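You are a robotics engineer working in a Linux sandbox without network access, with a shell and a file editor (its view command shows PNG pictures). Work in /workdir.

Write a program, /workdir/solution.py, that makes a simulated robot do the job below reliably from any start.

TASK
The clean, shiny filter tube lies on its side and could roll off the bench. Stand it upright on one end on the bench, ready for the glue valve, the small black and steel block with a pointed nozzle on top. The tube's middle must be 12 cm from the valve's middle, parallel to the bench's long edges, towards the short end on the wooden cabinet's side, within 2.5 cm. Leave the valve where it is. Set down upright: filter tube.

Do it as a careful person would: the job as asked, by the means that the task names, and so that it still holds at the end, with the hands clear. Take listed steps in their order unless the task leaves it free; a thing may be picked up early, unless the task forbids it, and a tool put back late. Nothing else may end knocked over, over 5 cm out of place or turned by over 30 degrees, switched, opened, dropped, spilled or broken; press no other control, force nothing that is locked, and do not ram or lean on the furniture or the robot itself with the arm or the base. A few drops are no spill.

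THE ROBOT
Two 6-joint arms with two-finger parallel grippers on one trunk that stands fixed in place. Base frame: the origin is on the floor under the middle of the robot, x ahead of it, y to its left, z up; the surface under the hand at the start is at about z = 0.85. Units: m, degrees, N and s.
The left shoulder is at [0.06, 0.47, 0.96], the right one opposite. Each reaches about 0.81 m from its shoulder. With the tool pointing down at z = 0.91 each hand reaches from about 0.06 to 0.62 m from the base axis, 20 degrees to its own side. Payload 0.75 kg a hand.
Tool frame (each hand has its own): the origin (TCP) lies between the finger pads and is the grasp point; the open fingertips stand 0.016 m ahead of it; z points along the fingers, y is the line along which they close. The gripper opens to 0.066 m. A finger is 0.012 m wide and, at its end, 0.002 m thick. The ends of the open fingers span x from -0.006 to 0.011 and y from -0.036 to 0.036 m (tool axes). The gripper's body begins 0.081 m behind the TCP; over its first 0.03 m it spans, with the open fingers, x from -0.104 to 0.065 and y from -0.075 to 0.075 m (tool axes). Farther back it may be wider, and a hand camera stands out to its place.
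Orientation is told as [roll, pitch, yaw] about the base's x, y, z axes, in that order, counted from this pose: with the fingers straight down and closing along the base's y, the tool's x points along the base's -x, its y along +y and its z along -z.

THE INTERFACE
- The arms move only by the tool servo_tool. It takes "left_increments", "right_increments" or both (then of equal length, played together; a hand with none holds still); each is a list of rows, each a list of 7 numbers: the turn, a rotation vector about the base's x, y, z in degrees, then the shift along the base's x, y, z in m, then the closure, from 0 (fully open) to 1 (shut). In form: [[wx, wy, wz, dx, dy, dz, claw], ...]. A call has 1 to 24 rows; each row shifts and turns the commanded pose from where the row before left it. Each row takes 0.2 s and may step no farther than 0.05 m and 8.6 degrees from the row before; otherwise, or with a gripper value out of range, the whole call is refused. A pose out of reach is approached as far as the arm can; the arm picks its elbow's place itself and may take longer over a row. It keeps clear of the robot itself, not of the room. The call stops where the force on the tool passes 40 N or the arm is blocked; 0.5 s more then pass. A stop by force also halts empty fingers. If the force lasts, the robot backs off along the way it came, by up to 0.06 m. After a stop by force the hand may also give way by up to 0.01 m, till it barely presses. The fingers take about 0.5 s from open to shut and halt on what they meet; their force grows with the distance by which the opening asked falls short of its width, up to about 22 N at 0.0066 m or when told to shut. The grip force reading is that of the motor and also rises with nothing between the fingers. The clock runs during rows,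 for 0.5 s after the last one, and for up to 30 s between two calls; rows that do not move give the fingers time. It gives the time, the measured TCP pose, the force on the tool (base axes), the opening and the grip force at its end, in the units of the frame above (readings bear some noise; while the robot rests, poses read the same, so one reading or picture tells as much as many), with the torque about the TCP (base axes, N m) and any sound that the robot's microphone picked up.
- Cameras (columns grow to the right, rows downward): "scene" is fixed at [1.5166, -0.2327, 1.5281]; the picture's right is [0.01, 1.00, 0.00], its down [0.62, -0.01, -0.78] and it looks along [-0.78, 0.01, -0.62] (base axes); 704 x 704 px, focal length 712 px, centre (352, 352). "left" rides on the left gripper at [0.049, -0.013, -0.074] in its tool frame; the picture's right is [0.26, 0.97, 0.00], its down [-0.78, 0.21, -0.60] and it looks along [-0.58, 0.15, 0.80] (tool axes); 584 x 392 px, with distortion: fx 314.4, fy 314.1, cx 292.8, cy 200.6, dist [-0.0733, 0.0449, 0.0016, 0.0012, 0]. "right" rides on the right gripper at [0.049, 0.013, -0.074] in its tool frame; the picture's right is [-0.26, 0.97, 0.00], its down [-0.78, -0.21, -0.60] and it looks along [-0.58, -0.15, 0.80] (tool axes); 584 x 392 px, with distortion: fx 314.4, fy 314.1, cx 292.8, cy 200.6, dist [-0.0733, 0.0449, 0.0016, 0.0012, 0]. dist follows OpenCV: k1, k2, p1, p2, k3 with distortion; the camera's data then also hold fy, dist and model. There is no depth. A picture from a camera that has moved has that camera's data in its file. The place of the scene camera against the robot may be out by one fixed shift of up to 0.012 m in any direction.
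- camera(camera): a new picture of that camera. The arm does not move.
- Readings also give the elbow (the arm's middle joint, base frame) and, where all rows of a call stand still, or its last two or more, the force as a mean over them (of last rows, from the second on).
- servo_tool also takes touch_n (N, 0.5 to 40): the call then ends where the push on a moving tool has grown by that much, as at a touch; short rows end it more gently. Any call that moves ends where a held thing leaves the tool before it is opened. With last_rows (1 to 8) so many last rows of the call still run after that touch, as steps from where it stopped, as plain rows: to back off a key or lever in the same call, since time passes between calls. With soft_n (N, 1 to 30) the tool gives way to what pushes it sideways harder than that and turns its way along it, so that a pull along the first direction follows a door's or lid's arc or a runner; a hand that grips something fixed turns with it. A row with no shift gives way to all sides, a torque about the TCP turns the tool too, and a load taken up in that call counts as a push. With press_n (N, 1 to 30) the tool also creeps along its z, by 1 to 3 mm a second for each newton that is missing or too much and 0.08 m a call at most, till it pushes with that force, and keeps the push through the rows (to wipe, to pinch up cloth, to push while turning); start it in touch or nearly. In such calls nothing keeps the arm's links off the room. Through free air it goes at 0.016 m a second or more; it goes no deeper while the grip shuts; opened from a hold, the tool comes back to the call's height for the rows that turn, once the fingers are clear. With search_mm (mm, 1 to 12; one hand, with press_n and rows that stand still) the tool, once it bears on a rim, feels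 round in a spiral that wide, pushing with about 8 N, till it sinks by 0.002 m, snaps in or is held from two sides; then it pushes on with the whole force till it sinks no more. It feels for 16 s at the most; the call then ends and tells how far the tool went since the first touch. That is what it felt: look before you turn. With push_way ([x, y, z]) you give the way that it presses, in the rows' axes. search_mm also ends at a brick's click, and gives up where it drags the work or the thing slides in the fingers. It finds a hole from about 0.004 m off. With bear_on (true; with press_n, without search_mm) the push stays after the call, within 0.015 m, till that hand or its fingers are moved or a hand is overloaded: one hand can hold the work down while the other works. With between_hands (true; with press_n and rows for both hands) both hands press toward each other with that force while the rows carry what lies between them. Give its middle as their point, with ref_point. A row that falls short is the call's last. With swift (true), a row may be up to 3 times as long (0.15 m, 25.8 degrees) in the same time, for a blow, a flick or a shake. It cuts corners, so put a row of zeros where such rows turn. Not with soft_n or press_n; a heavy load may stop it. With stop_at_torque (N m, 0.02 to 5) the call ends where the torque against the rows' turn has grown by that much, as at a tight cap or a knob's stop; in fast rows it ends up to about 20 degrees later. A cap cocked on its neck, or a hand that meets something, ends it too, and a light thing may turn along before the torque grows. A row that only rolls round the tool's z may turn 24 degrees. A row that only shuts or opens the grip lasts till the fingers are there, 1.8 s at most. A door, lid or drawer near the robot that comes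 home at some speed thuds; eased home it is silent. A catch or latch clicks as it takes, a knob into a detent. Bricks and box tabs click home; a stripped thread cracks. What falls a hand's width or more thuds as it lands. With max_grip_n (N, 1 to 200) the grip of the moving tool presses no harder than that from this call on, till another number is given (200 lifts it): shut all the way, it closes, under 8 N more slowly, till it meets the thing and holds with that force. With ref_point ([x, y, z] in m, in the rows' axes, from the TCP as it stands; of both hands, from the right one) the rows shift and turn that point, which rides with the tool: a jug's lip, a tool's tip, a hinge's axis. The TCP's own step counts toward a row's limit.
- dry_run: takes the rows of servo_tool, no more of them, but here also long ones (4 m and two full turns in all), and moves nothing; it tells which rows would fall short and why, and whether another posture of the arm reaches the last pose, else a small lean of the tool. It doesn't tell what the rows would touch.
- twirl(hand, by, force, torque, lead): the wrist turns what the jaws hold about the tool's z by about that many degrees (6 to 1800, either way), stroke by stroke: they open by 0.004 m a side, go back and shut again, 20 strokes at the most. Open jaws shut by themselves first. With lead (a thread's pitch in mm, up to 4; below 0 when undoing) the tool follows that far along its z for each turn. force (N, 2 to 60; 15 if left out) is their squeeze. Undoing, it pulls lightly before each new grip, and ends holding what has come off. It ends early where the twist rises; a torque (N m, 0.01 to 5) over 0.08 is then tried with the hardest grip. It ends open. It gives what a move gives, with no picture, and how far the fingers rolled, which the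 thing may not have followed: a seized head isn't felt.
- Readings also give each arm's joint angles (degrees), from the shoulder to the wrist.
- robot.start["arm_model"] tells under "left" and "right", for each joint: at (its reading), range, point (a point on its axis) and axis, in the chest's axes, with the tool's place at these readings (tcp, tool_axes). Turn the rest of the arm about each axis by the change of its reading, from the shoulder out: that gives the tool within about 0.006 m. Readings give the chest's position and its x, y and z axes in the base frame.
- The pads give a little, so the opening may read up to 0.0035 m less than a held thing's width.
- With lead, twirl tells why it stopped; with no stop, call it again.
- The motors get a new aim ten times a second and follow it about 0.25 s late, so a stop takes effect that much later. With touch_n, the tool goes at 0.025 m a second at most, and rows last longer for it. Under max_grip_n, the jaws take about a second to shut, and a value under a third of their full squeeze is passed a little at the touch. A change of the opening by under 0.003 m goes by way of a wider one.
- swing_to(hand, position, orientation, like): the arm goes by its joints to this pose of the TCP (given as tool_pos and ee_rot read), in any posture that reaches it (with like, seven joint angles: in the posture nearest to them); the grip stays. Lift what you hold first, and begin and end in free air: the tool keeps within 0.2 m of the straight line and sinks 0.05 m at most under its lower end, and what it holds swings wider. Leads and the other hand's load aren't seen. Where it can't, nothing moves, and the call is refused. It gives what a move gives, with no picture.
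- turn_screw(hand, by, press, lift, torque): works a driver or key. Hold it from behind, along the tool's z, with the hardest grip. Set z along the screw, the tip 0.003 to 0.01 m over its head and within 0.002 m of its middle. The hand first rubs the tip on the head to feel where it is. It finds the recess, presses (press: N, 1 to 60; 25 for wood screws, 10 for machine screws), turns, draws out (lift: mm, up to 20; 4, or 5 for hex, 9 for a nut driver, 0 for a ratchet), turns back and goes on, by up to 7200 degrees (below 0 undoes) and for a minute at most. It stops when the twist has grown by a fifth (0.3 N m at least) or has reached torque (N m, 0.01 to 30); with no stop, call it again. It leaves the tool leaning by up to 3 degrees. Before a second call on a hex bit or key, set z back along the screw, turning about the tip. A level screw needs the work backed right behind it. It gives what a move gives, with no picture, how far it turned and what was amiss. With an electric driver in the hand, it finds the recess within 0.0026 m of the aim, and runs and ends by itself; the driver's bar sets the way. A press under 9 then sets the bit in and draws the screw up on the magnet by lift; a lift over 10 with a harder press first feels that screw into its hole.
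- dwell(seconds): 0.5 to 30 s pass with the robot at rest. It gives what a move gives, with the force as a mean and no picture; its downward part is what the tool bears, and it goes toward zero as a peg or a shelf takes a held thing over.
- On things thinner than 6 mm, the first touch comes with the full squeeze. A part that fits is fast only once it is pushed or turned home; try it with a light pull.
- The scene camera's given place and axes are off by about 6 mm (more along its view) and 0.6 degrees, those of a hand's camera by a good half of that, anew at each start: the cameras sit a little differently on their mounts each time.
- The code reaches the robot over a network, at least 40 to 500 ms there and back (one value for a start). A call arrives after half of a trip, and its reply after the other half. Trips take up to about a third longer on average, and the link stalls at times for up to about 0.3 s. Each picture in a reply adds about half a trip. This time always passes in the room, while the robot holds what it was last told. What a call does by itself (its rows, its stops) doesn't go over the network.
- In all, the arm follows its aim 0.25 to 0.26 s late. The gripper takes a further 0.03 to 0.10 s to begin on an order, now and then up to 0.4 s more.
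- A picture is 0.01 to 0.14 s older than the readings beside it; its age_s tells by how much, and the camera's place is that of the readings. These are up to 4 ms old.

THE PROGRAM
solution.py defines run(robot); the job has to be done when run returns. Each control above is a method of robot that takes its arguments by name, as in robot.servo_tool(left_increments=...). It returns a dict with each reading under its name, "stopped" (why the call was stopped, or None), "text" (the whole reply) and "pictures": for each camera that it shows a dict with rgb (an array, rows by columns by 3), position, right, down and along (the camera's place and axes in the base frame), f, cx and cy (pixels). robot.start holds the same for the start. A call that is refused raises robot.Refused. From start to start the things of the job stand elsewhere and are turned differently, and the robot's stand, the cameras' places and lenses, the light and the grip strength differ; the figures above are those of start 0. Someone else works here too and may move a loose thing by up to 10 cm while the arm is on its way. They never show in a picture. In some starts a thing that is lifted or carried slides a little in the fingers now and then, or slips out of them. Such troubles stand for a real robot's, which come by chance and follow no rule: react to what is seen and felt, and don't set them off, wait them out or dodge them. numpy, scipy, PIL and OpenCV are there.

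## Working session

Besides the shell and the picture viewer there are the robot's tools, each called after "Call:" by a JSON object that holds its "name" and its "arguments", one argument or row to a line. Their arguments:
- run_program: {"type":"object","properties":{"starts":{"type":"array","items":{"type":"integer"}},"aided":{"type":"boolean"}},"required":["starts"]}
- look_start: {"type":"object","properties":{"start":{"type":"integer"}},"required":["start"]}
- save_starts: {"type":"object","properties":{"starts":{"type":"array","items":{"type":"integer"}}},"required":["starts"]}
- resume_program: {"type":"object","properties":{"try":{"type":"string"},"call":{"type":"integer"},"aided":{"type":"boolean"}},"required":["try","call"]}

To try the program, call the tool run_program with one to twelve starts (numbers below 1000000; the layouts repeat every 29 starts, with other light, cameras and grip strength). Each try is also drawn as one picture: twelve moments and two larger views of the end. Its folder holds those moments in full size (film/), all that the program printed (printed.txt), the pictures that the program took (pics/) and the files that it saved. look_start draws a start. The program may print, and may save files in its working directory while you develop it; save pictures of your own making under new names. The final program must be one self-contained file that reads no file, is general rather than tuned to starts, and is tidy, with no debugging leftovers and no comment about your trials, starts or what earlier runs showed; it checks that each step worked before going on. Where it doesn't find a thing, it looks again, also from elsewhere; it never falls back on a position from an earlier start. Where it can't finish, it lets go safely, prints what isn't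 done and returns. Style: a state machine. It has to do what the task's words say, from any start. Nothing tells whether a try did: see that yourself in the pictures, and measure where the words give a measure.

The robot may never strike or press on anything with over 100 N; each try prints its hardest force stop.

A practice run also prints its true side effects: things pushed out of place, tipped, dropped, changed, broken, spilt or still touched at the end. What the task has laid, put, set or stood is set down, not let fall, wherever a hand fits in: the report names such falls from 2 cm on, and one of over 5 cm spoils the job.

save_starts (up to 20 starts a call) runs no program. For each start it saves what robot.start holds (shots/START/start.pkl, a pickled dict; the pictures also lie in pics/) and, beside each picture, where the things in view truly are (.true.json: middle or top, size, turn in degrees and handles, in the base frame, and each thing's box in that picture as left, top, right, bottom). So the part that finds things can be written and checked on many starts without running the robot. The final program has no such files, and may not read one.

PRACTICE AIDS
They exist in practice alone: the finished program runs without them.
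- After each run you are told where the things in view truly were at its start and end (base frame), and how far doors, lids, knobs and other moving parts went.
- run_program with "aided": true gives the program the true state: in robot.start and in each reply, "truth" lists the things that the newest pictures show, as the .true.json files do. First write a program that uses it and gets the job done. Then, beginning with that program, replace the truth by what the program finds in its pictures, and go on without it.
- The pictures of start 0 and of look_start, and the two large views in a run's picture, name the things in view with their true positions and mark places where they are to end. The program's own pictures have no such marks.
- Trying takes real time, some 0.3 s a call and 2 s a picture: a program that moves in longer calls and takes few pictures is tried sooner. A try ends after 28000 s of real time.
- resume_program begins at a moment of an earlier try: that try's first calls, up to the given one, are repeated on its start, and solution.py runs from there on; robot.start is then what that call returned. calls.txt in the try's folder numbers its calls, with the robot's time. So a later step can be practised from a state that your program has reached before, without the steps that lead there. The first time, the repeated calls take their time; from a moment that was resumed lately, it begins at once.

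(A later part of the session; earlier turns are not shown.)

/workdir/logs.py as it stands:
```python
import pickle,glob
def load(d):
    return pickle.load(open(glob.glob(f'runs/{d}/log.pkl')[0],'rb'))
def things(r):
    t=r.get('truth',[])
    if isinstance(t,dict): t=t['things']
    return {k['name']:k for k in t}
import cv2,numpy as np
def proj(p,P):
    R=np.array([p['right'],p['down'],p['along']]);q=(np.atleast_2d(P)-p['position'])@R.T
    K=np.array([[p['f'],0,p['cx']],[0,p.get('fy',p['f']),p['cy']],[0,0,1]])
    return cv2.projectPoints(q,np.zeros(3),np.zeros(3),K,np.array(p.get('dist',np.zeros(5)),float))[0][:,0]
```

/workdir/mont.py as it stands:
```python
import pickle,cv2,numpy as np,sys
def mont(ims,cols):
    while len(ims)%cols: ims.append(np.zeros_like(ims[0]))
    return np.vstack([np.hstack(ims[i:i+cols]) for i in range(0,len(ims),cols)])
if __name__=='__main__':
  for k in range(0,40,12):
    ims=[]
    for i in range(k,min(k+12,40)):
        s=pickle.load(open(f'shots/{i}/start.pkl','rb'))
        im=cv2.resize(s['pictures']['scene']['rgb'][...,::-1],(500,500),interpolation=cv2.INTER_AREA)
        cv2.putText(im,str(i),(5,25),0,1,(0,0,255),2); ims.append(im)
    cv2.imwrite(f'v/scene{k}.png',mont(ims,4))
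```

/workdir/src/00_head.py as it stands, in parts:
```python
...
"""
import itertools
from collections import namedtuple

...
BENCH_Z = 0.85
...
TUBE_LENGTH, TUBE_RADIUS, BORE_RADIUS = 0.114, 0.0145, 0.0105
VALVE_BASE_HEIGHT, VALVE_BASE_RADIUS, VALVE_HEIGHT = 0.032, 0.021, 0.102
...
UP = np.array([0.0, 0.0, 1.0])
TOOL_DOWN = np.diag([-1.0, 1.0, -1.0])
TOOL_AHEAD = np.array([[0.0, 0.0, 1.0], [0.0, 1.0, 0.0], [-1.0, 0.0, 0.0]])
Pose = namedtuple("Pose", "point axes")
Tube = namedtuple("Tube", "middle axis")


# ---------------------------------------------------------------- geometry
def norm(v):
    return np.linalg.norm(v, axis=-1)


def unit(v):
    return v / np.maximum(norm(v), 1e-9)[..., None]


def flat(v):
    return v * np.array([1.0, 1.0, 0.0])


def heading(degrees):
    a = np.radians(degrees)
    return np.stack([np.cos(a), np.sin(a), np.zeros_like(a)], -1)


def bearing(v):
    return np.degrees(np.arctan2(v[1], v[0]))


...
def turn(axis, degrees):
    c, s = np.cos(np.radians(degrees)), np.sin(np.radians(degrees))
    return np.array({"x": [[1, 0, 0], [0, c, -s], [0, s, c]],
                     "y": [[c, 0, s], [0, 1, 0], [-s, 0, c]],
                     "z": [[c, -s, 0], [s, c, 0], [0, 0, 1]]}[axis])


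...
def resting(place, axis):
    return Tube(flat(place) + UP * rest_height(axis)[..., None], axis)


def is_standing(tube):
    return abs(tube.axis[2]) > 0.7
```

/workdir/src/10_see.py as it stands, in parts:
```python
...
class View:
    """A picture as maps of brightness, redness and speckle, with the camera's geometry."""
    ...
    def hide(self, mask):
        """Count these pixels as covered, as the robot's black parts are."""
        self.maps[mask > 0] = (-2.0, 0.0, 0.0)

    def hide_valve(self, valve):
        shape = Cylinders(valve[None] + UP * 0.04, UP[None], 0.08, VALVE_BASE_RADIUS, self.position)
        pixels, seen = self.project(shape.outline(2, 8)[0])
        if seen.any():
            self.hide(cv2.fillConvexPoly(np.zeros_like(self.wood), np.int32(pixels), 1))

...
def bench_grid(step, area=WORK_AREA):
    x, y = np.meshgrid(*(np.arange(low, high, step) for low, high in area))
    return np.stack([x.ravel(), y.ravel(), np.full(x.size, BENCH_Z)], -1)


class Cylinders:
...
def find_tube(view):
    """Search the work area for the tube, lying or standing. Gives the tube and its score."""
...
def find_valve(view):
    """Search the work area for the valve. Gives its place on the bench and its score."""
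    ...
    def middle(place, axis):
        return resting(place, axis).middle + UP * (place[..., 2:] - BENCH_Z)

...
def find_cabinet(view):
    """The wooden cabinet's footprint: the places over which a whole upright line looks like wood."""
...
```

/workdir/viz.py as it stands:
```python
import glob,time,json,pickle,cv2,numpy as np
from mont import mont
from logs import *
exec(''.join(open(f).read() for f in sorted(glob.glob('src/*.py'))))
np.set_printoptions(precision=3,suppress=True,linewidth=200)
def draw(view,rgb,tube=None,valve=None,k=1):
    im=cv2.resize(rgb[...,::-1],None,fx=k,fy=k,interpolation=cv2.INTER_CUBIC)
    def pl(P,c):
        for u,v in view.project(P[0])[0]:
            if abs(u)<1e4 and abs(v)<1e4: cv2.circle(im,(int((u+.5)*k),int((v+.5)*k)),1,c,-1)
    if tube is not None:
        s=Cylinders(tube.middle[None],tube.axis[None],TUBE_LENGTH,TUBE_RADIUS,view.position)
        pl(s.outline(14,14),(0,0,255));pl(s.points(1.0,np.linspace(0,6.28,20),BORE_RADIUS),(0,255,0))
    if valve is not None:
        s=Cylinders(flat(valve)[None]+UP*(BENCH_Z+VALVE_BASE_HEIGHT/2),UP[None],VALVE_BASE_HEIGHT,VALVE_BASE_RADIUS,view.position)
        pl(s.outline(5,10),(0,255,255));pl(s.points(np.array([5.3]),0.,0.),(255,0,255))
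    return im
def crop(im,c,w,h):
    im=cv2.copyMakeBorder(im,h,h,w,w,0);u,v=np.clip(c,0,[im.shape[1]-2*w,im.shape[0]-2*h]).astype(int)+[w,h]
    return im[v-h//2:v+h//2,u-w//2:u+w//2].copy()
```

View /workdir/runs/004_start0/film.png

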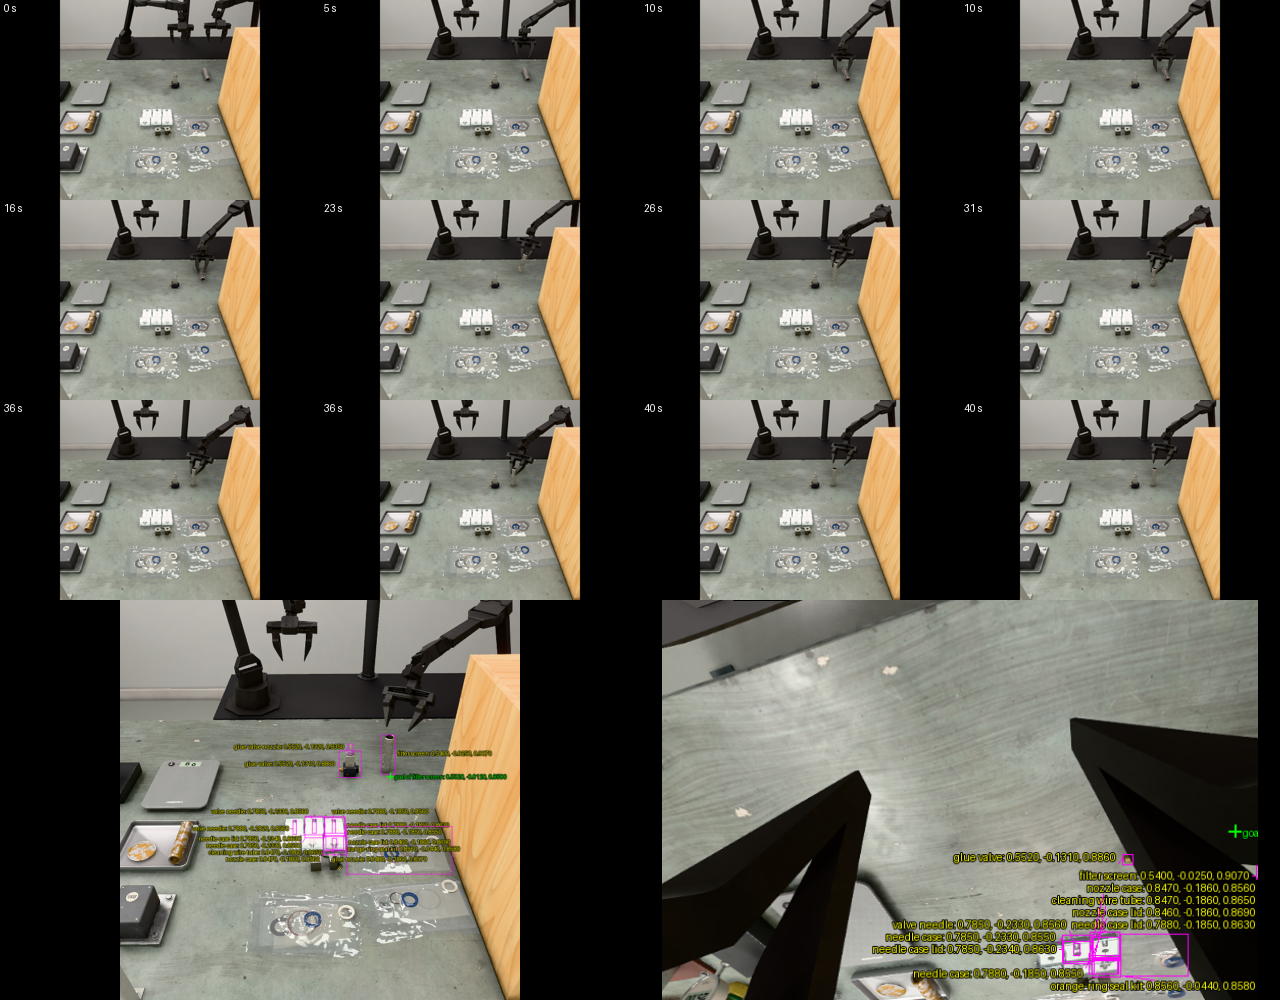

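```bash
cd /workdir; cat tab.py; python - <<'E'
import json,glob,pickle,numpy as np
for i in range(29):
    f=glob.glob(f'shots/{i}/pics/*scene*.true.json')[0]
    t=json.load(open(f))
    t=t['things'] if isinstance(t,dict) else t
    T={k['name']:k for k in t}
    s=pickle.load(open(f'shots/{i}/start.pkl','rb'))
    tube=T['filter screen']['centre'];v=np.array(T['glue valve']['centre']);g=v+[0,.12,0]
    oth=sorted((round(float(np.hypot(*(np.array(k.get('centre',k.get('top')))-g)[:2])),2),k['name']) for k in t if 'glue valve' not in k['name'] and k['name']!='filter screen')[:1]
    print(i,tube[:2],v[:2],'dL %.3f dR %.3f'%(np.hypot(g[0]-.06,g[1]-.47),np.hypot(g[0]-.06,g[1]+.47)),oth,np.round(s['pictures']['scene']['position'],2),np.round(s['left_tool_pos'],2),np.round(s['right_tool_pos'],2))
E
```

```text
import pickle,json,glob,os
for i in sorted(int(d) for d in os.listdir('shots')):
    s=pickle.load(open(f'shots/{i}/start.pkl','rb'))
    T={}
    for c in ['scene','left','right']:
        for t in json.load(open(f'shots/{i}/pics/000_{c}.true.json'))['things']: T.setdefault(t['name'],t)
    f=T.get('filter screen',{});v=T.get('glue valve',{});b=T.get('bench middle',{})
    print(i,f.get('centre'),f.get('yaw'),f.get('size'),'V',v.get('centre'),v.get('yaw'),'B',b.get('top'),b.get('yaw'),'cam',s['pictures']['scene']['position'],s['pictures']['scene']['f'], [k for k in T if k not in('filter screen','glue valve','bench middle','glue valve nozzle')])
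0 [0.443, 0.07] [ 0.552 -0.131] dL 0.688 dR 0.673 [(0.3, 'bench middle')] [ 1.52 -0.23  1.53] [0.33 0.13 1.04] [ 0.34 -0.1   1.03]
1 [0.443, 0.12] [ 0.492 -0.052] dL 0.590 dR 0.690 [(0.37, 'bench middle')] [1.57 0.   2.05] [0.35 0.27 1.09] [ 0.29 -0.04  1.06]
2 [0.443, 0.12] [ 0.557 -0.107] dL 0.675 dR 0.693 [(0.28, 'bench middle')] [ 1.16 -1.02  1.87] [0.31 0.17 1.06] [ 0.34 -0.1   1.03]
3 [0.493, 0.12] [ 0.598 -0.085] dL 0.692 dR 0.738 [(0.3, 'bench middle')] [ 1.34 -0.62  2.1 ] [0.28 0.21 1.14] [ 0.34 -0.09  1.03]
4 [0.493, 0.07] [ 0.603 -0.211] dL 0.781 dR 0.662 [(0.26, 'bench middle')] [ 1.08 -0.99  2.01] [0.32 0.15 1.04] [ 0.27 -0.1   1.09]
5 [0.443, 0.12] [ 0.561 -0.093] dL 0.669 dR 0.706 [(0.29, 'bench middle')] [ 1.42 -0.34  1.63] [0.31 0.18 1.11] [ 0.34 -0.1   1.03]
6 [0.493, 0.12] [ 0.545 -0.117] dL 0.673 dR 0.677 [(0.33, 'bench middle')] [ 1.34 -0.64  1.57] [0.29 0.2  1.1 ] [ 0.27 -0.11  1.07]
7 [0.493, 0.12] [ 0.621 -0.051] dL 0.690 dR 0.778 [(0.3, 'bench middle')] [ 1.8  -0.1   1.83] [0.3  0.19 1.11] [ 0.34 -0.1   1.04]
8 [0.443, 0.17] [ 0.483 -0.021] dL 0.563 dR 0.709 [(0.36, 'bench middle')] [ 1.54 -0.16  1.5 ] [0.38 0.28 1.04] [ 0.35 -0.02  1.03]
9 [0.443, 0.17] [ 0.505 -0.164] dL 0.680 dR 0.616 [(0.3, 'bench middle')] [ 1.36 -1.35  1.94] [0.42 0.28 1.04] [ 0.28 -0.09  1.06]
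10 [0.493, 0.12] [ 0.579 -0.287] dL 0.822 dR 0.601 [(0.27, 'bench middle')] [ 1.29 -0.6   1.69] [0.34 0.71 1.06] [ 0.27 -0.1   1.09]
11 [0.443, 0.12] [ 0.615 -0.24 ] dL 0.810 dR 0.656 [(0.19, 'bench middle')] [ 1.35 -0.89  1.87] [0.32 0.15 1.04] [ 0.33 -0.12  1.04]
12 [0.443, 0.12] [ 0.583 -0.112] dL 0.698 dR 0.709 [(0.26, 'bench middle')] [ 0.94 -0.68  1.78] [0.32 0.15 1.04] [ 0.35 -0.07  1.03]
13 [0.443, 0.12] [ 0.505 -0.047] dL 0.596 dR 0.702 [(0.36, 'bench middle')] [ 1.05 -0.62  1.78] [0.33 0.26 1.12] [ 0.29 -0.04  1.07]
14 [0.443, 0.12] [ 0.625 -0.201] dL 0.789 dR 0.686 [(0.18, 'bench middle')] [ 1.33 -0.61  1.57] [0.36 0.21 1.04] [ 0.32 -0.16  1.04]
15 [0.443, 0.12] [ 0.545 -0.257] dL 0.777 dR 0.588 [(0.26, 'bench middle')] [ 0.38 -0.82  1.58] [0.33 0.71 1.06] [ 0.33 -0.13  1.04]
16 [0.443, 0.12] [ 0.589 -0.125] dL 0.711 dR 0.704 [(0.25, 'bench middle')] [2.17 0.04 1.91] [0.3  0.2  1.12] [ 0.34 -0.08  1.03]
17 [0.493, 0.17] [ 0.606 -0.158] dL 0.746 dR 0.696 [(0.25, 'bench middle')] [1.39 0.07 1.72] [0.3  0.18 1.11] [ 0.34 -0.11  1.04]
18 [0.443, 0.07] [ 0.518 -0.193] dL 0.710 dR 0.606 [(0.3, 'bench middle')] [ 1.11 -0.85  1.58] [0.34 0.11 1.03] [ 0.33 -0.13  1.03]
19 [0.443, 0.07] [ 0.485 -0.221] dL 0.712 dR 0.563 [(0.32, 'bench middle')] [ 0.28 -0.94  1.5 ] [0.33 0.12 1.04] [ 0.27 -0.12  1.09]
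20 [0.443, 0.12] [ 0.475 -0.093] dL 0.607 dR 0.647 [(0.36, 'bench middle')] [ 1.49 -0.02  1.61] [0.34 0.24 1.1 ] [ 0.35 -0.07  1.03]
21 [0.443, 0.17] [ 0.471 -0.046] dL 0.571 dR 0.682 [(0.36, 'bench middle')] [ 1.08 -0.78  1.56] [0.33 0.26 1.12] [ 0.29 -0.04  1.08]
22 [0.443, 0.17] [ 0.606 -0.231] dL 0.797 dR 0.653 [(0.2, 'bench middle')] [ 0.71 -0.75  1.74] [0.27 0.12 1.09] [ 0.28 -0.07  1.08]
23 [0.443, 0.17] [ 0.576 -0.052] dL 0.654 dR 0.745 [(0.27, 'bench middle')] [ 1.37 -0.34  1.66] [0.31 0.28 1.14] [ 0.34 -0.08  1.03]
24 [0.443, 0.17] [ 0.545 -0.122] dL 0.677 dR 0.674 [(0.27, 'bench middle')] [ 1.43 -0.47  1.49] [0.31 0.18 1.09] [ 0.35 -0.05  1.03]
25 [0.443, 0.12] [ 0.625 -0.249] dL 0.823 dR 0.660 [(0.16, 'valve needle')] [ 1.23 -0.75  1.54] [0.33 0.12 1.03] [ 0.37 -0.19  1.04]
26 [0.443, 0.02] [ 0.502 -0.135] dL 0.656 dR 0.634 [(0.37, 'bench middle')] [ 1.49 -0.01  1.57] [0.34 0.11 1.03] [ 0.27 -0.09  1.1 ]
27 [0.493, 0.07] [ 0.523 -0.2  ] dL 0.719 dR 0.605 [(0.34, 'bench middle')] [1.15 0.59 2.04] [0.27 0.11 1.09] [ 0.31 -0.16  1.07]
28 [0.443, 0.12] [ 0.614 -0.193] dL 0.776 dR 0.682 [(0.19, 'bench middle')] [0.8  0.57 1.74] [0.31 0.17 1.11] [ 0.27 -0.11  1.07]
```

View /workdir/v/scene0.png

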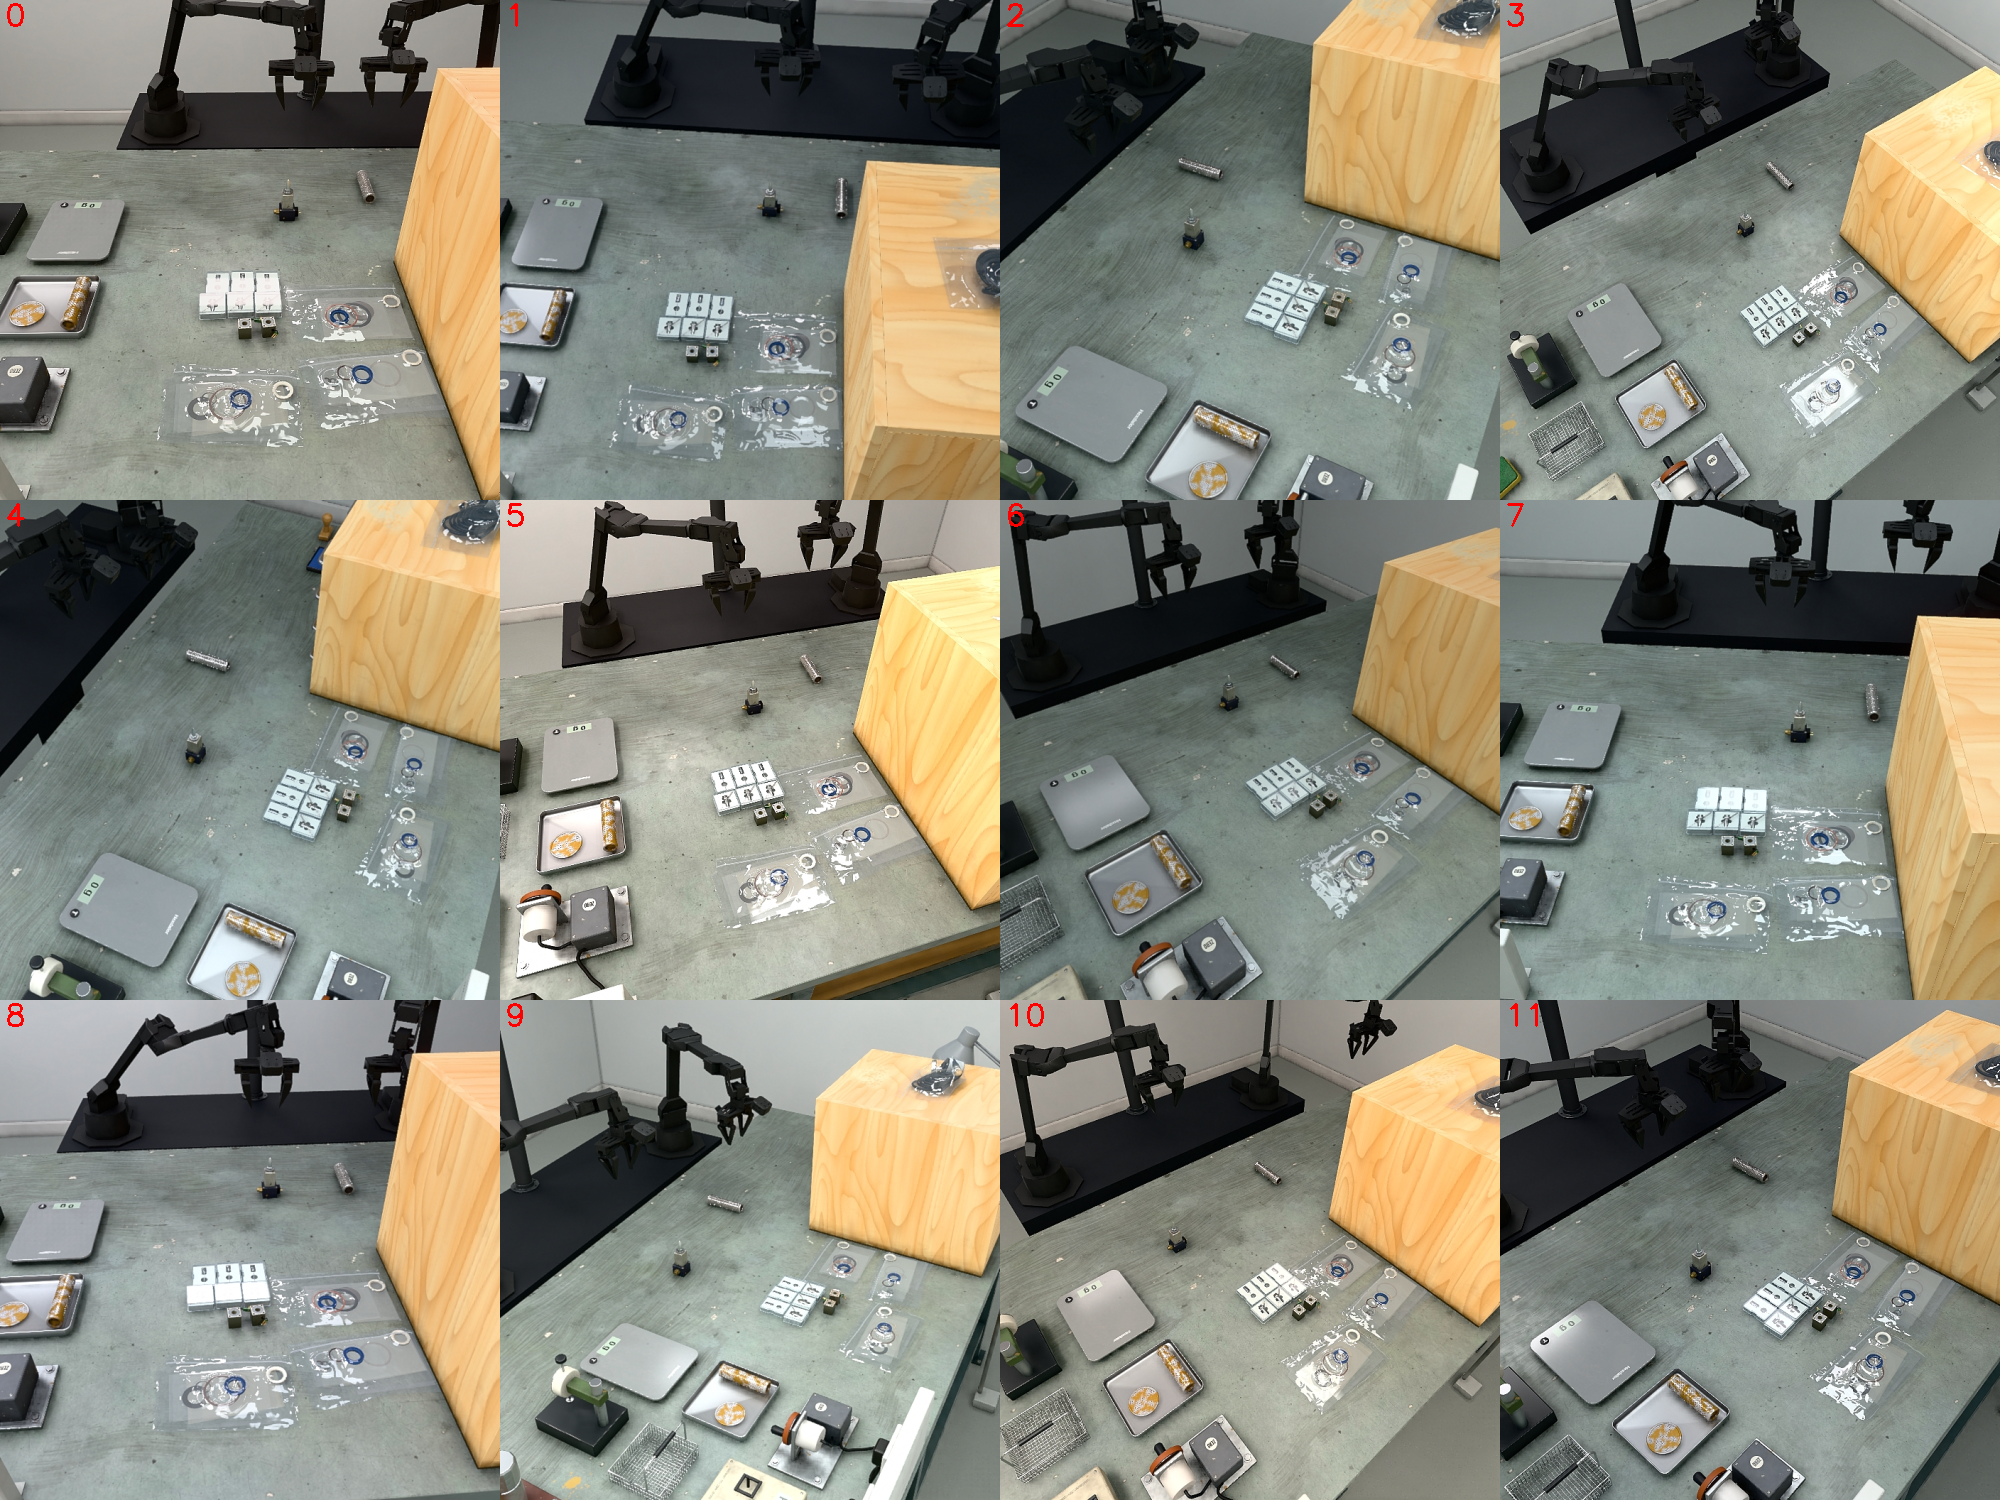

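```bash
cd /workdir; cat > src/20_arm.py <<'E'


# ---------------------------------------------------------------- moving

class Mishap(Exception):
    """A step did not work out."""


HAND_POINTS = np.array([(x, side * y, z) for side in (-1, 1) for x, y, z in (
    (0.003, 0.036, 0.016), (0.0, 0.045, -0.04), (0.065, 0.03, -0.07), (0.035, 0.075, -0.081),
    (-0.035, 0.075, -0.081), (-0.035, 0.075, -0.111), (-0.035, 0.025, -0.081), (-0.07, 0.035, -0.081),
    (-0.104, 0.035, -0.081), (-0.115, 0.035, -0.14), (0.04, 0.04, -0.15), (-0.04, 0.04, -0.2))])


def body_points(pose, hold=None):
    """Points on the outside of the hand, and under the tube that it holds."""
    points = pose.point + HAND_POINTS @ pose.axes.T
    if hold is None:
        return points
    tube = carried(pose, hold)
    spine = tube.middle + np.linspace(-0.5, 0.5, 4)[:, None] * TUBE_LENGTH * tube.axis
    return np.concatenate([points, spine - UP * TUBE_RADIUS * norm(flat(tube.axis))])


def carried(pose, hold):
    """Where a held tube is; `hold` is the tube in the tool's frame."""
    return Tube(pose.point + pose.axes @ hold.middle, pose.axes @ hold.axis)


def shifted(pose, shift):
    return Pose(pose.point + shift, pose.axes)


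def backed_off(pose, offset):
    return shifted(pose, pose.axes @ offset)


def spin_between(start, end):
    return Rotation.from_matrix(end.axes @ start.axes.T).as_rotvec(degrees=True)


class Linkage:
    """The kinematics of one arm. Its angles are swing, lean, dip, twist, bend and roll."""

    def __init__(self, model, chest):
        points = np.array(model["point"])
        self.shoulder = points[1] + chest
        self.upper, self.fore, self.hand = norm(np.diff([*points[1::2], model["tcp"]], axis=0))

    def pose_at(self, angles):
        swing, lean, dip, twist, bend, roll = angles
        plane = turn("z", swing)
        forearm = plane @ turn("y", dip)
        wrist = self.shoulder + plane @ turn("y", lean)[:, 2] * self.upper + forearm[:, 0] * self.fore
        axes = forearm @ turn("x", twist) @ turn("y", bend) @ turn("x", roll) @ TOOL_AHEAD
        return Pose(wrist + axes[:, 2] * self.hand, axes)

    def to_wrist(self, pose):
        return pose.point - pose.axes[:, 2] * self.hand - self.shoulder

    def angles_for(self, pose):
        wrist = self.to_wrist(pose)
        reach = norm(wrist)
        swing, rise = bearing(wrist), np.degrees(np.arcsin(wrist[2] / reach))
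        at_shoulder, at_wrist = (np.degrees(np.arccos(min((a * a + reach ** 2 - b * b) / (2 * a * reach), 1)))
                                 for a, b in ((self.upper, self.fore), (self.fore, self.upper)))
        dip = at_wrist - rise
        hand = (turn("z", swing) @ turn("y", dip)).T @ pose.axes @ TOOL_AHEAD.T
        return np.array([swing, 90 - rise - at_shoulder, dip, bearing((-hand[2, 0], hand[1, 0])),
                         np.degrees(np.arccos(np.clip(hand[0, 0], -1, 1))), bearing((hand[0, 2], hand[0, 1]))])

    def strain(self, poses):
        """How near a short stretch of poses comes to the arm's limits: 0 at ease, infinite beyond them."""
        reach = max(norm(self.to_wrist(pose)) for pose in poses)
        if reach > 0.596:
            return np.inf
        angles = np.array([self.angles_for(pose) for pose in poses])
        bend, roll = angles[:, 4], np.abs(angles[:, [3, 5]]).max()
        if bend.min() < 17 or bend.max() > 118 or roll > 168 or np.ptp(angles, axis=0).max() > 50:
            return np.inf
        return np.sum(np.maximum([(reach - 0.55) / 0.03, (32 - bend.min()) / 11, (roll - 150) / 18], 0) ** 2)


class Arm:
    """One arm of the robot. Every move is counted from the pose that was last measured."""

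    def __init__(self, robot, name):
        self.robot, self.name = robot, name
        self.reading = robot.start
        self.linkage = Linkage(robot.start["arm_model"][name], robot.start["chest position"])
        self.closure = 0.0
        inward = -np.sign(self.linkage.shoulder[1])
        self.home = Pose(self.linkage.shoulder + 0.2 * heading(30 * inward) + 0.11 * UP,
                         turn("z", 30 * inward) @ TOOL_DOWN)

    def read(self, key):
        return np.array(self.reading[f"{self.name}_{key}"])

    @property
    def pose(self):
        axes = Rotation.from_euler("xyz", self.read("ee_rot"), degrees=True).as_matrix() @ TOOL_DOWN
        return Pose(self.read("tool_pos"), axes)

    @property
    def holds_tube(self):
        return self.closure == 1.0 and abs(self.read("gripper_width") - 2 * TUBE_RADIUS) < 0.007

    def look(self):
        self.reading = self.robot.camera(camera=self.name)
        return View(self.reading["pictures"][self.name])

    def send(self, steps):
        """Run steps of (turn, shift)."""
        rows = [[*map(float, spin), *map(float, shift), self.closure] for spin, shift in steps]
        for first in range(0, len(rows), 24):
            self.reading = self.robot.servo_tool(**{f"{self.name}_increments": rows[first:first + 24]})
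            if self.reading["stopped"]:
                raise Mishap(f"the {self.name} arm was stopped: {self.reading['stopped']}")
            if self.closure == 1.0 and not self.holds_tube:
                raise Mishap("the tube is not in the fingers")

    def nudge(self, shift):
        self.send([(np.zeros(3), shift)])

    def set_fingers(self, closure):
        self.closure = closure
        self.send([(np.zeros(3), np.zeros(3))] * 2)

    def follow(self, poses):
        steps = []
        for start, end in zip([self.pose] + poses, poses):
            spin, shift = spin_between(start, end), end.point - start.point
            count = int(max(norm(spin) / 7.5, norm(shift) / 0.03)) + 1
            steps += [(spin / count, shift / count)] * count
        self.send(steps)

    def move(self, target, tolerance=0.008):
        """Go straight to a pose, and make up for what the soft joints fall short."""
        for _ in range(4):
            miss = (target.point - self.pose.point) * (1, 1, 0.5)
            if norm(miss) < tolerance and norm(spin_between(self.pose, target)) < 2.5:
                return
            self.follow([target])
        if norm(target.point - self.pose.point) > 0.025:
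            raise Mishap(f"the {self.name} arm did not reach its aim")

    def travel(self, target, posts, hold=None):
        """Go to a pose joint by joint, lifted where the bench or a post would be too near."""
        start, end = (self.linkage.angles_for(pose) for pose in (self.pose, target))
        count = int(np.abs(end - start).max() / 5) + 2
        poses = [self.linkage.pose_at(angles) for angles in np.linspace(start, end, count)]
        points = np.array([body_points(pose, hold) for pose in poses])
        floor = np.full(points.shape[:2], BENCH_Z + (0.055 if hold is None else 0.025))
        for post in posts:
            beside = np.maximum(norm(flat(points - post.place)) - post.radius - 0.025, 0)
            floor = np.maximum(floor, BENCH_Z + post.height + 0.03 - 5 * beside)
        needed = np.max(floor - points[..., 2], 1)
        apart = np.abs(np.arange(count) - np.arange(count)[:, None])
        lifts = np.maximum(np.max(needed - 0.008 * apart, 1), 0)
        poses = [shifted(pose, UP * lift) for pose, lift in zip(poses, lifts)]
        self.move(poses[0], 0.005)
        self.follow(poses[1:] + [target])
        self.move(target)

    def touch_down(self, farthest):
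        """Sink in small steps till the bench bears the hand or its load, then take the push off again."""
        step = 0.004
        top = self.pose.point[2]
        heights, free_forces, wound = [top], [], 0.0
        for _ in range(int(farthest / step) + 10):
            self.nudge(-UP * step)
            heights.append(self.pose.point[2])
            force, sunk = self.read("wrist_force")[2], heights[-2] - heights[-1]
            push = force - (np.median(free_forces) if free_forces else 6.0)
            wound = max(wound + step - sunk, 0.0)
            stalled = len(heights) > 2 and heights[-3] - heights[-1] < 0.4 * step
            if push > 8.0 or (stalled and push > 3.5):
                self.nudge(UP * min(wound + 0.003, 0.018))
                return
            if sunk > 0.5 * step:
                free_forces.append(force)
            if top - heights[-1] > farthest:
                break
        raise Mishap("the bench was not felt")
E
cat > src/30_plan.py <<'E'


# ---------------------------------------------------------------- planning

FAR_LOOK, NEAR_LOOK = np.array([0.025, 0.0, -0.095]), np.array([0.01, 0.0, -0.053])
STANDING_SLANTS, STEEP_SLANTS = (45, 52, 60), (70, 80, 90)
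RELAY_AREA, RELAY_COST = ((0.39, 0.52), (-0.09, 0.1)), 3.0

Way = namedtuple("Way", "cost arm hold tube approach")
NO_WAY = Way(np.inf, None, None, None, None)


def cheapest(ways):
    return min(ways, key=lambda way: way.cost, default=NO_WAY)


def slanted_hold(slant):
    """The tube in the tool's frame, gripped above its middle; its axis points to its foot."""
    axis = turn("y", -slant)[:, 2]
    return Tube(0.005 * UP + 0.018 * axis, axis)


def hand_pose(way):
    """The hand's pose when it holds the tube of a way, coming at it along the way's approach."""
    def frame(axis, approach):
        across = unit(np.cross(axis, approach))
        return np.column_stack([axis, across, np.cross(across, axis)])

    axes = frame(way.tube.axis, way.approach) @ frame(way.hold.axis, UP).T
    return Pose(way.tube.middle - axes @ way.hold.middle, axes)


class Planner:
    """Chooses arm, grip and place by a cost of strain, nearness to things and blocked sight."""

    def __init__(self, arms, valve, goal, cabinet, eye):
        self.arms, self.valve, self.goal, self.eye = arms, valve, goal, eye
        self.cabinet = cabinet.min(0), cabinet.max(0)
        self.standing = [self.best_way(arm, slanted_hold(slant), goal)
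                         for arm in arms for slant in STANDING_SLANTS]

    def cost(self, way):
        pose = hand_pose(way)
        poses = (pose, backed_off(pose, FAR_LOOK))
        strain = way.arm.linkage.strain(poses)
        if strain == np.inf:
            return strain
        hand = body_points(pose)
        points = np.concatenate([body_points(pose, way.hold), body_points(poses[1])])
        gap = np.hypot(np.maximum(norm(flat(points - self.valve.place)) - self.valve.radius, 0),
                       np.maximum(points[:, 2] - BENCH_Z - self.valve.height, 0)).min()
        headroom = hand[np.abs(HAND_POINTS[:, 2]) > 0.05, 2].min() - BENCH_Z
        if gap < 0.008 or headroom < 0.012:
            return np.inf
        to_cabinet = norm(flat(points - np.clip(points, *self.cabinet))).min()
        nearness = [(0.06 - gap) / 0.022, (0.035 - headroom) / 0.025, (0.04 - to_cabinet) / 0.03]
        return strain + np.sum(np.maximum(nearness, 0) ** 2) + 3.0 * self.hidden_share(way.tube, hand)

    def hidden_share(self, tube, hand):
        """How much of the tube and the valve the hand's body hides from the scene camera."""
        sights = np.array([*(tube.middle + tube.axis * k * TUBE_LENGTH for k in (-0.4, 0, 0.2, 0.45)),
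                           self.valve.place + UP * 0.02])
        offsets = hand[np.abs(HAND_POINTS[:, 2]) > 0.05] - sights[:, None]
        rays = unit(self.eye - sights)[:, None]
        beside = norm(offsets - np.maximum(np.sum(offsets * rays, -1, keepdims=True), 0) * rays).min(1)
        return np.mean(np.clip((0.04 - beside) / 0.02, 0, 1))

    def best_way(self, arm, hold, tube):
        """The best way for an arm to have a resting tube in a given hold, to take it or to leave it."""
        if is_standing(tube):
            outward = bearing(tube.middle - arm.linkage.shoulder)
            ways = [Way(0, arm, hold, Tube(tube.middle, -UP), heading(outward + aside))
                    for aside in range(-70, 71, 10)]
        else:
            ways = [Way(0, arm, hold, Tube(tube.middle, end * unit(flat(tube.axis))), -UP) for end in (1, -1)]
        return cheapest(way._replace(cost=self.cost(way)) for way in ways)

    def direct_grip(self, tube):
        """The best grip from which the same arm can stand the tube at the goal."""
        grips = ((self.best_way(end.arm, end.hold, tube), end) for end in self.standing if end.cost < np.inf)
        return cheapest(grip._replace(cost=grip.cost + end.cost) for grip, end in grips)

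    @functools.cached_property
    def relay_places(self):
        """Good places to lay the tube on its way, with the cost of going on from there."""
        tubes = [resting(place, axis) for place in bench_grid(0.03, RELAY_AREA)
                 for axis in heading(np.arange(-75, 91, 15.0))]
        places = [(RELAY_COST + self.direct_grip(tube).cost, tube) for tube in tubes]
        return sorted((place for place in places if place[0] < np.inf), key=lambda place: place[0])

    def destination(self, arm, hold, start):
        """Where to take a held tube from `start`: upright to the goal, else flat to a relay place."""
        best = self.best_way(arm, hold, self.goal)
        for onward, tube in self.relay_places if best.cost > RELAY_COST else ():
            if onward >= best.cost:
                break
            way = self.best_way(arm, hold, tube)
            best = cheapest([best, way._replace(cost=way.cost + onward + 2 * norm(flat(tube.middle - start)))])
        return best

    def grip(self, tube):
        """The best way to pick the tube up, counting what has to follow."""
        best = self.direct_grip(tube)
        for arm, slant in itertools.product(self.arms, STANDING_SLANTS + STEEP_SLANTS):
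            grip = self.best_way(arm, slanted_hold(slant), tube)
            if grip.cost + RELAY_COST < best.cost:
                onward = self.destination(arm, grip.hold, tube.middle).cost + 0.01 * abs(slant - 52)
                best = cheapest([best, grip._replace(cost=grip.cost + onward)])
        return best
E
python - <<'E'
import re
p='src/00_head.py';s=open(p).read()
s=s.replace("import itertools\n","import enum\nimport functools\nimport itertools\n")
s=s.replace('Tube = namedtuple("Tube", "middle axis")\n','Tube = namedtuple("Tube", "middle axis")\nPost = namedtuple("Post", "place radius height")\n')
open(p,'w').write(s)
E
cat > t9.py <<'E'
from viz import *
import sys
class R: pass
def setup(i):
    r=R();r.start=pickle.load(open(f'shots/{i}/start.pkl','rb'))
    T={}
    for c in['scene','left','right']:
        for t in json.load(open(f'shots/{i}/pics/000_{c}.true.json'))['things']: T.setdefault(t['name'],t)
    arms=[Arm(r,n) for n in('left','right')]
    v=View(r.start['pictures']['scene'])
    return r,T,arms,v
def desc(w):
    if w.cost==np.inf: return 'NONE'
    p=hand_pose(w);L=w.arm.linkage
    return '%s c%.1f th%.0f %s at%s reach%.3f q%s'%(w.arm.name[0],w.cost,np.degrees(np.arccos(w.hold.axis[2])),'S%.0f'%bearing(w.approach) if is_standing(w.tube) else 'L%.0f'%bearing(w.tube.axis),w.tube.middle[:2].round(2),norm(L.to_wrist(p)),L.angles_for(p)[3:].round())
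if __name__=='__main__':
  for i in range(29):
    r,T,arms,v=setup(i)
    val=flat(np.array(T['glue valve']['centre']))+UP*BENCH_Z
    t0=time.time();cab=find_cabinet(v);t0=time.time()
    P=Planner(arms,Post(val,0.03,VALVE_HEIGHT),resting(val+[0,.12,0],UP),cab,v.position)
    tube=resting(np.array(T['filter screen']['centre']),heading(0.))
    g=P.grip(tube);d=P.destination(g.arm,g.hold,tube.middle)
    print(i,'%.1fs'%(time.time()-t0),desc(g),'->',desc(d))
    if not is_standing(d.tube):
        g=P.grip(d.tube);print('      ',desc(g),'->',desc(P.destination(g.arm,g.hold,d.tube.middle)))
E
python t9.py
```

```text
0 0.0s l c0.1 th52 L0 at[0.44 0.07] reach0.471 q[ 46.  47. -88.] -> l c0.1 th52 S-24 at[ 0.55 -0.01] reach0.547 q[ 41.  32. 127.]
1 0.0s l c0.0 th52 L0 at[0.44 0.12] reach0.429 q[ 50.  42. -91.] -> l c0.0 th52 S-73 at[0.49 0.07] reach0.467 q[-64.  34. -93.]
2 0.0s l c0.0 th52 L0 at[0.44 0.12] reach0.429 q[ 50.  42. -91.] -> l c0.0 th52 S-73 at[0.56 0.01] reach0.549 q[ -49.   41. -113.]
3 0.0s l c0.0 th52 L0 at[0.49 0.12] reach0.459 q[ 47.  41. -82.] -> l c0.0 th52 S-59 at[0.6  0.03] reach0.551 q[ -40.   32. -128.]
4 0.6s l c3.3 th52 L0 at[0.49 0.07] reach0.498 q[ 43.  47. -80.] -> l c3.3 th52 L0 at[0.48 0.  ] reach0.549 q[ 39.  57. -77.]
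       r c0.1 th52 L0 at[0.48 0.  ] reach0.549 q[-39.  57.  77.] -> r c0.1 th52 S-5 at[ 0.6  -0.09] reach0.556 q[ -52.   51. -104.]
5 0.0s l c0.0 th52 L0 at[0.44 0.12] reach0.429 q[ 50.  42. -91.] -> l c0.0 th52 S-72 at[0.56 0.03] reach0.543 q[ -50.   40. -111.]
6 0.0s l c0.0 th52 L0 at[0.49 0.12] reach0.459 q[ 47.  41. -83.] -> l c0.0 th52 S-74 at[0.55 0.  ] reach0.547 q[ -49.   40. -112.]
7 0.0s l c0.0 th52 L0 at[0.49 0.12] reach0.459 q[ 47.  41. -83.] -> l c0.0 th52 S-56 at[0.62 0.07] reach0.548 q[ -41.   32. -127.]
8 0.0s l c0.2 th52 L0 at[0.44 0.17] reach0.389 q[ 54.  36. -93.] -> l c0.1 th52 S-1 at[0.48 0.1 ] reach0.460 q[64. 44. 84.]
9 0.0s l c0.0 th52 L0 at[0.44 0.17] reach0.389 q[ 54.  36. -93.] -> l c0.0 th52 S-79 at[ 0.5  -0.04] reach0.554 q[ -48.   41. -114.]
10 0.8s l c3.3 th52 L0 at[0.49 0.12] reach0.459 q[ 47.  41. -82.] -> l c3.3 th52 L30 at[0.42 0.09] reach0.514 q[  40.   72. -108.]
       r c0.1 th52 L30 at[0.42 0.09] reach0.546 q[-31.  42.  52.] -> r c0.1 th52 S-30 at[ 0.58 -0.17] reach0.546 q[-55.  68. -86.]
11 0.7s l c3.2 th52 L0 at[0.44 0.12] reach0.429 q[ 50.  41. -91.] -> l c3.2 th52 L15 at[0.42 0.06] reach0.503 q[ 43.  62. -99.]
       r c0.1 th52 L15 at[0.42 0.06] reach0.544 q[-38.  51.  70.] -> r c0.1 th52 S-8 at[ 0.62 -0.12] reach0.550 q[ -53.   50. -102.]
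12 0.0s l c0.0 th52 L0 at[0.44 0.12] reach0.429 q[ 50.  42. -91.] -> l c0.0 th52 S-61 at[0.58 0.01] reach0.556 q[ -39.   33. -129.]
13 0.0s l c0.0 th52 L0 at[0.44 0.12] reach0.429 q[ 50.  41. -91.] -> l c0.0 th52 S-102 at[0.5  0.07] reach0.542 q[-55.  68. -85.]
14 0.9s l c3.4 th52 L0 at[0.44 0.12] reach0.429 q[ 50.  41. -91.] -> l c3.4 th52 L-120 at[0.42 0.09] reach0.506 q[-41.  69. 106.]
       r c0.3 th60 L60 at[0.42 0.09] reach0.552 q[ 2. 44. -5.] -> r c0.3 th60 S5 at[ 0.62 -0.08] reach0.544 q[-65.  37. -98.]
15 0.6s l c3.9 th52 L0 at[0.44 0.12] reach0.429 q[ 50.  41. -91.] -> l c3.5 th52 L-30 at[ 0.39 -0.06] reach0.506 q[ 37.  37. -60.]
       r c0.1 th52 L-30 at[ 0.39 -0.06] reach0.528 q[-39.  77. 109.] -> r c0.1 th52 S-26 at[ 0.55 -0.14] reach0.535 q[-56.  67. -84.]
16 0.0s l c0.3 th60 L0 at[0.44 0.12] reach0.445 q[ 35.  44. -76.] -> l c0.3 th60 S-62 at[ 0.59 -0.01] reach0.552 q[ -58.   27. -111.]
17 0.0s l c1.5 th60 L0 at[0.49 0.17] reach0.441 q[ 33.  39. -67.] -> l c1.5 th60 S-63 at[ 0.61 -0.04] reach0.586 q[ -45.   33. -127.]
18 0.0s l c0.3 th60 L0 at[0.44 0.07] reach0.486 q[ 33.  50. -76.] -> l c0.3 th60 S-70 at[ 0.52 -0.07] reach0.551 q[ -58.   27. -111.]
19 0.0s l c0.4 th60 L0 at[0.44 0.07] reach0.485 q[ 33.  50. -76.] -> l c0.3 th60 S-73 at[ 0.48 -0.1 ] reach0.553 q[ -58.   27. -112.]
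20 0.0s l c0.0 th52 L0 at[0.44 0.12] reach0.429 q[ 50.  42. -91.] -> l c0.0 th52 S-97 at[0.48 0.03] reach0.526 q[-57.  57. -89.]
21 0.0s l c0.0 th52 L0 at[0.44 0.17] reach0.389 q[ 54.  36. -93.] -> l c0.0 th52 S-104 at[0.47 0.07] reach0.518 q[-57.  66. -81.]
22 0.6s l c3.9 th52 L0 at[0.44 0.17] reach0.389 q[ 55.  36. -93.] -> l c3.6 th52 L-15 at[0.39 0.  ] reach0.477 q[ 45.  43. -80.]
       r c0.2 th52 L-15 at[0.39 0.  ] reach0.546 q[-40.  72.  98.] -> r c0.2 th52 S-7 at[ 0.61 -0.11] reach0.547 q[ -53.   50. -102.]
23 0.0s l c0.0 th52 L0 at[0.44 0.17] reach0.389 q[ 54.  36. -93.] -> l c0.0 th52 S-68 at[0.58 0.07] reach0.529 q[ -53.   38. -107.]
24 0.0s l c0.0 th52 L0 at[0.44 0.17] reach0.389 q[ 55.  36. -93.] -> l c0.0 th52 S-74 at[ 0.55 -0.  ] reach0.551 q[ -49.   41. -113.]
25 0.7s l c3.2 th52 L0 at[0.44 0.12] reach0.429 q[ 50.  42. -91.] -> l c3.2 th52 L30 at[0.42 0.09] reach0.514 q[  40.   72. -108.]
       r c0.1 th52 L30 at[0.42 0.09] reach0.546 q[-31.  42.  52.] -> r c0.1 th52 S-9 at[ 0.62 -0.13] reach0.554 q[ -53.   50. -103.]
26 0.0s l c0.0 th52 L0 at[0.44 0.02] reach0.514 q[ 43.  54. -85.] -> l c0.0 th52 S-78 at[ 0.5  -0.02] reach0.531 q[ -53.   39. -108.]
27 0.0s l c1.0 th60 L0 at[0.49 0.07] reach0.514 q[ 30.  51. -68.] -> l c0.4 th60 S-30 at[ 0.52 -0.08] reach0.560 q[ 55.  28. 115.]
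28 0.8s l c4.2 th52 L0 at[0.44 0.12] reach0.429 q[ 50.  41. -91.] -> l c3.8 th52 L0 at[ 0.39 -0.03] reach0.537 q[ 41.  61. -87.]
       r c0.4 th52 L0 at[ 0.39 -0.03] reach0.482 q[-45.  53.  93.] -> r c0.3 th52 S6 at[ 0.61 -0.07] reach0.556 q[ -48.   41. -114.]
```

```bash
cd /workdir; cat > t10.py <<'E'
from t9 import *
for i in range(0,29,2):
    r,T,arms,v=setup(i);out=[]
    for c in('left','right'):
        v=View(r.start['pictures'][c])
        val,sv=find_valve(v)
        if sv>.6: v.hide_valve(val)
        v.hide(v.wood)
        t,st=find_tube(v)
        cab=find_cabinet(v)
        out.append('%s valve %.2f %3.0f tube %.2f %3.0f cab %s'%(c,sv,1000*norm(flat(val-T['glue valve']['centre'])) if val is not None else -1,st,1000*norm(flat(t.middle-T['filter screen']['centre'])) if t else -1,None if cab is None else cab.mean(0)[:2].round(2)))
    print(i,' | '.join(out))
E
python t10.py
python - <<'E'
import sys;sys.path.insert(0,'/workdir')
import os;os.chdir('/workdir')
from viz import *
ims=[]
for d in ['004_start0','004_start3','004_start4']:
    L=load(d)
    for tag,r in L:
        if tag in('hover','near','grip') and 'left' in r.get('pictures',{}): ims.append(r['pictures']['left']['rgb'][...,::-1].copy())
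cv2.imwrite('v/h.png',mont(ims,3))
E
```

```text
0 left valve 0.34 422 tube 0.54  18 cab None | right valve 0.90   2 tube 0.34   2 cab None
2 left valve 0.42 481 tube 0.49   3 cab None | right valve 0.89  10 tube 0.34 442 cab None
4 left valve 0.53 550 tube 0.40  11 cab None | right valve 0.90  13 tube 0.30 442 cab None
6 left valve 0.23 500 tube 0.54   1 cab None | right valve 0.91  41 tube 0.39 464 cab None
8 left valve 0.57 462 tube 0.36  11 cab None | right valve 0.88   7 tube 0.39  11 cab None
10 left valve 0.26 749 tube 0.14 365 cab None | right valve 0.92  14 tube 0.24 344 cab None
12 left valve 0.51 456 tube 0.52  12 cab None | right valve 0.88  19 tube 0.50 428 cab None
14 left valve 0.60 599 tube 0.22 314 cab None | right valve 0.91  31 tube 0.61 653 cab None
16 left valve 0.42 572 tube 0.45  20 cab None | right valve 0.94  33 tube 0.42 430 cab None
18 left valve 0.54 464 tube 0.64   2 cab None | right valve 0.84  23 tube 0.18 542 cab None
20 left valve 0.29 522 tube 0.25   2 cab None | right valve 0.82   3 tube 0.36  17 cab None
22 left valve 0.45 590 tube 0.62  43 cab None | right valve 0.92  10 tube 0.55 440 cab None
24 left valve 0.44 523 tube 0.66   5 cab None | right valve 0.87  15 tube 0.25  44 cab None
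26 left valve 0.58 417 tube 0.26 322 cab None | right valve 0.88  11 tube 0.30 455 cab None
28 left valve 0.44 638 tube 0.63   6 cab None | right valve 0.85  51 tube 0.21 552 cab None
```

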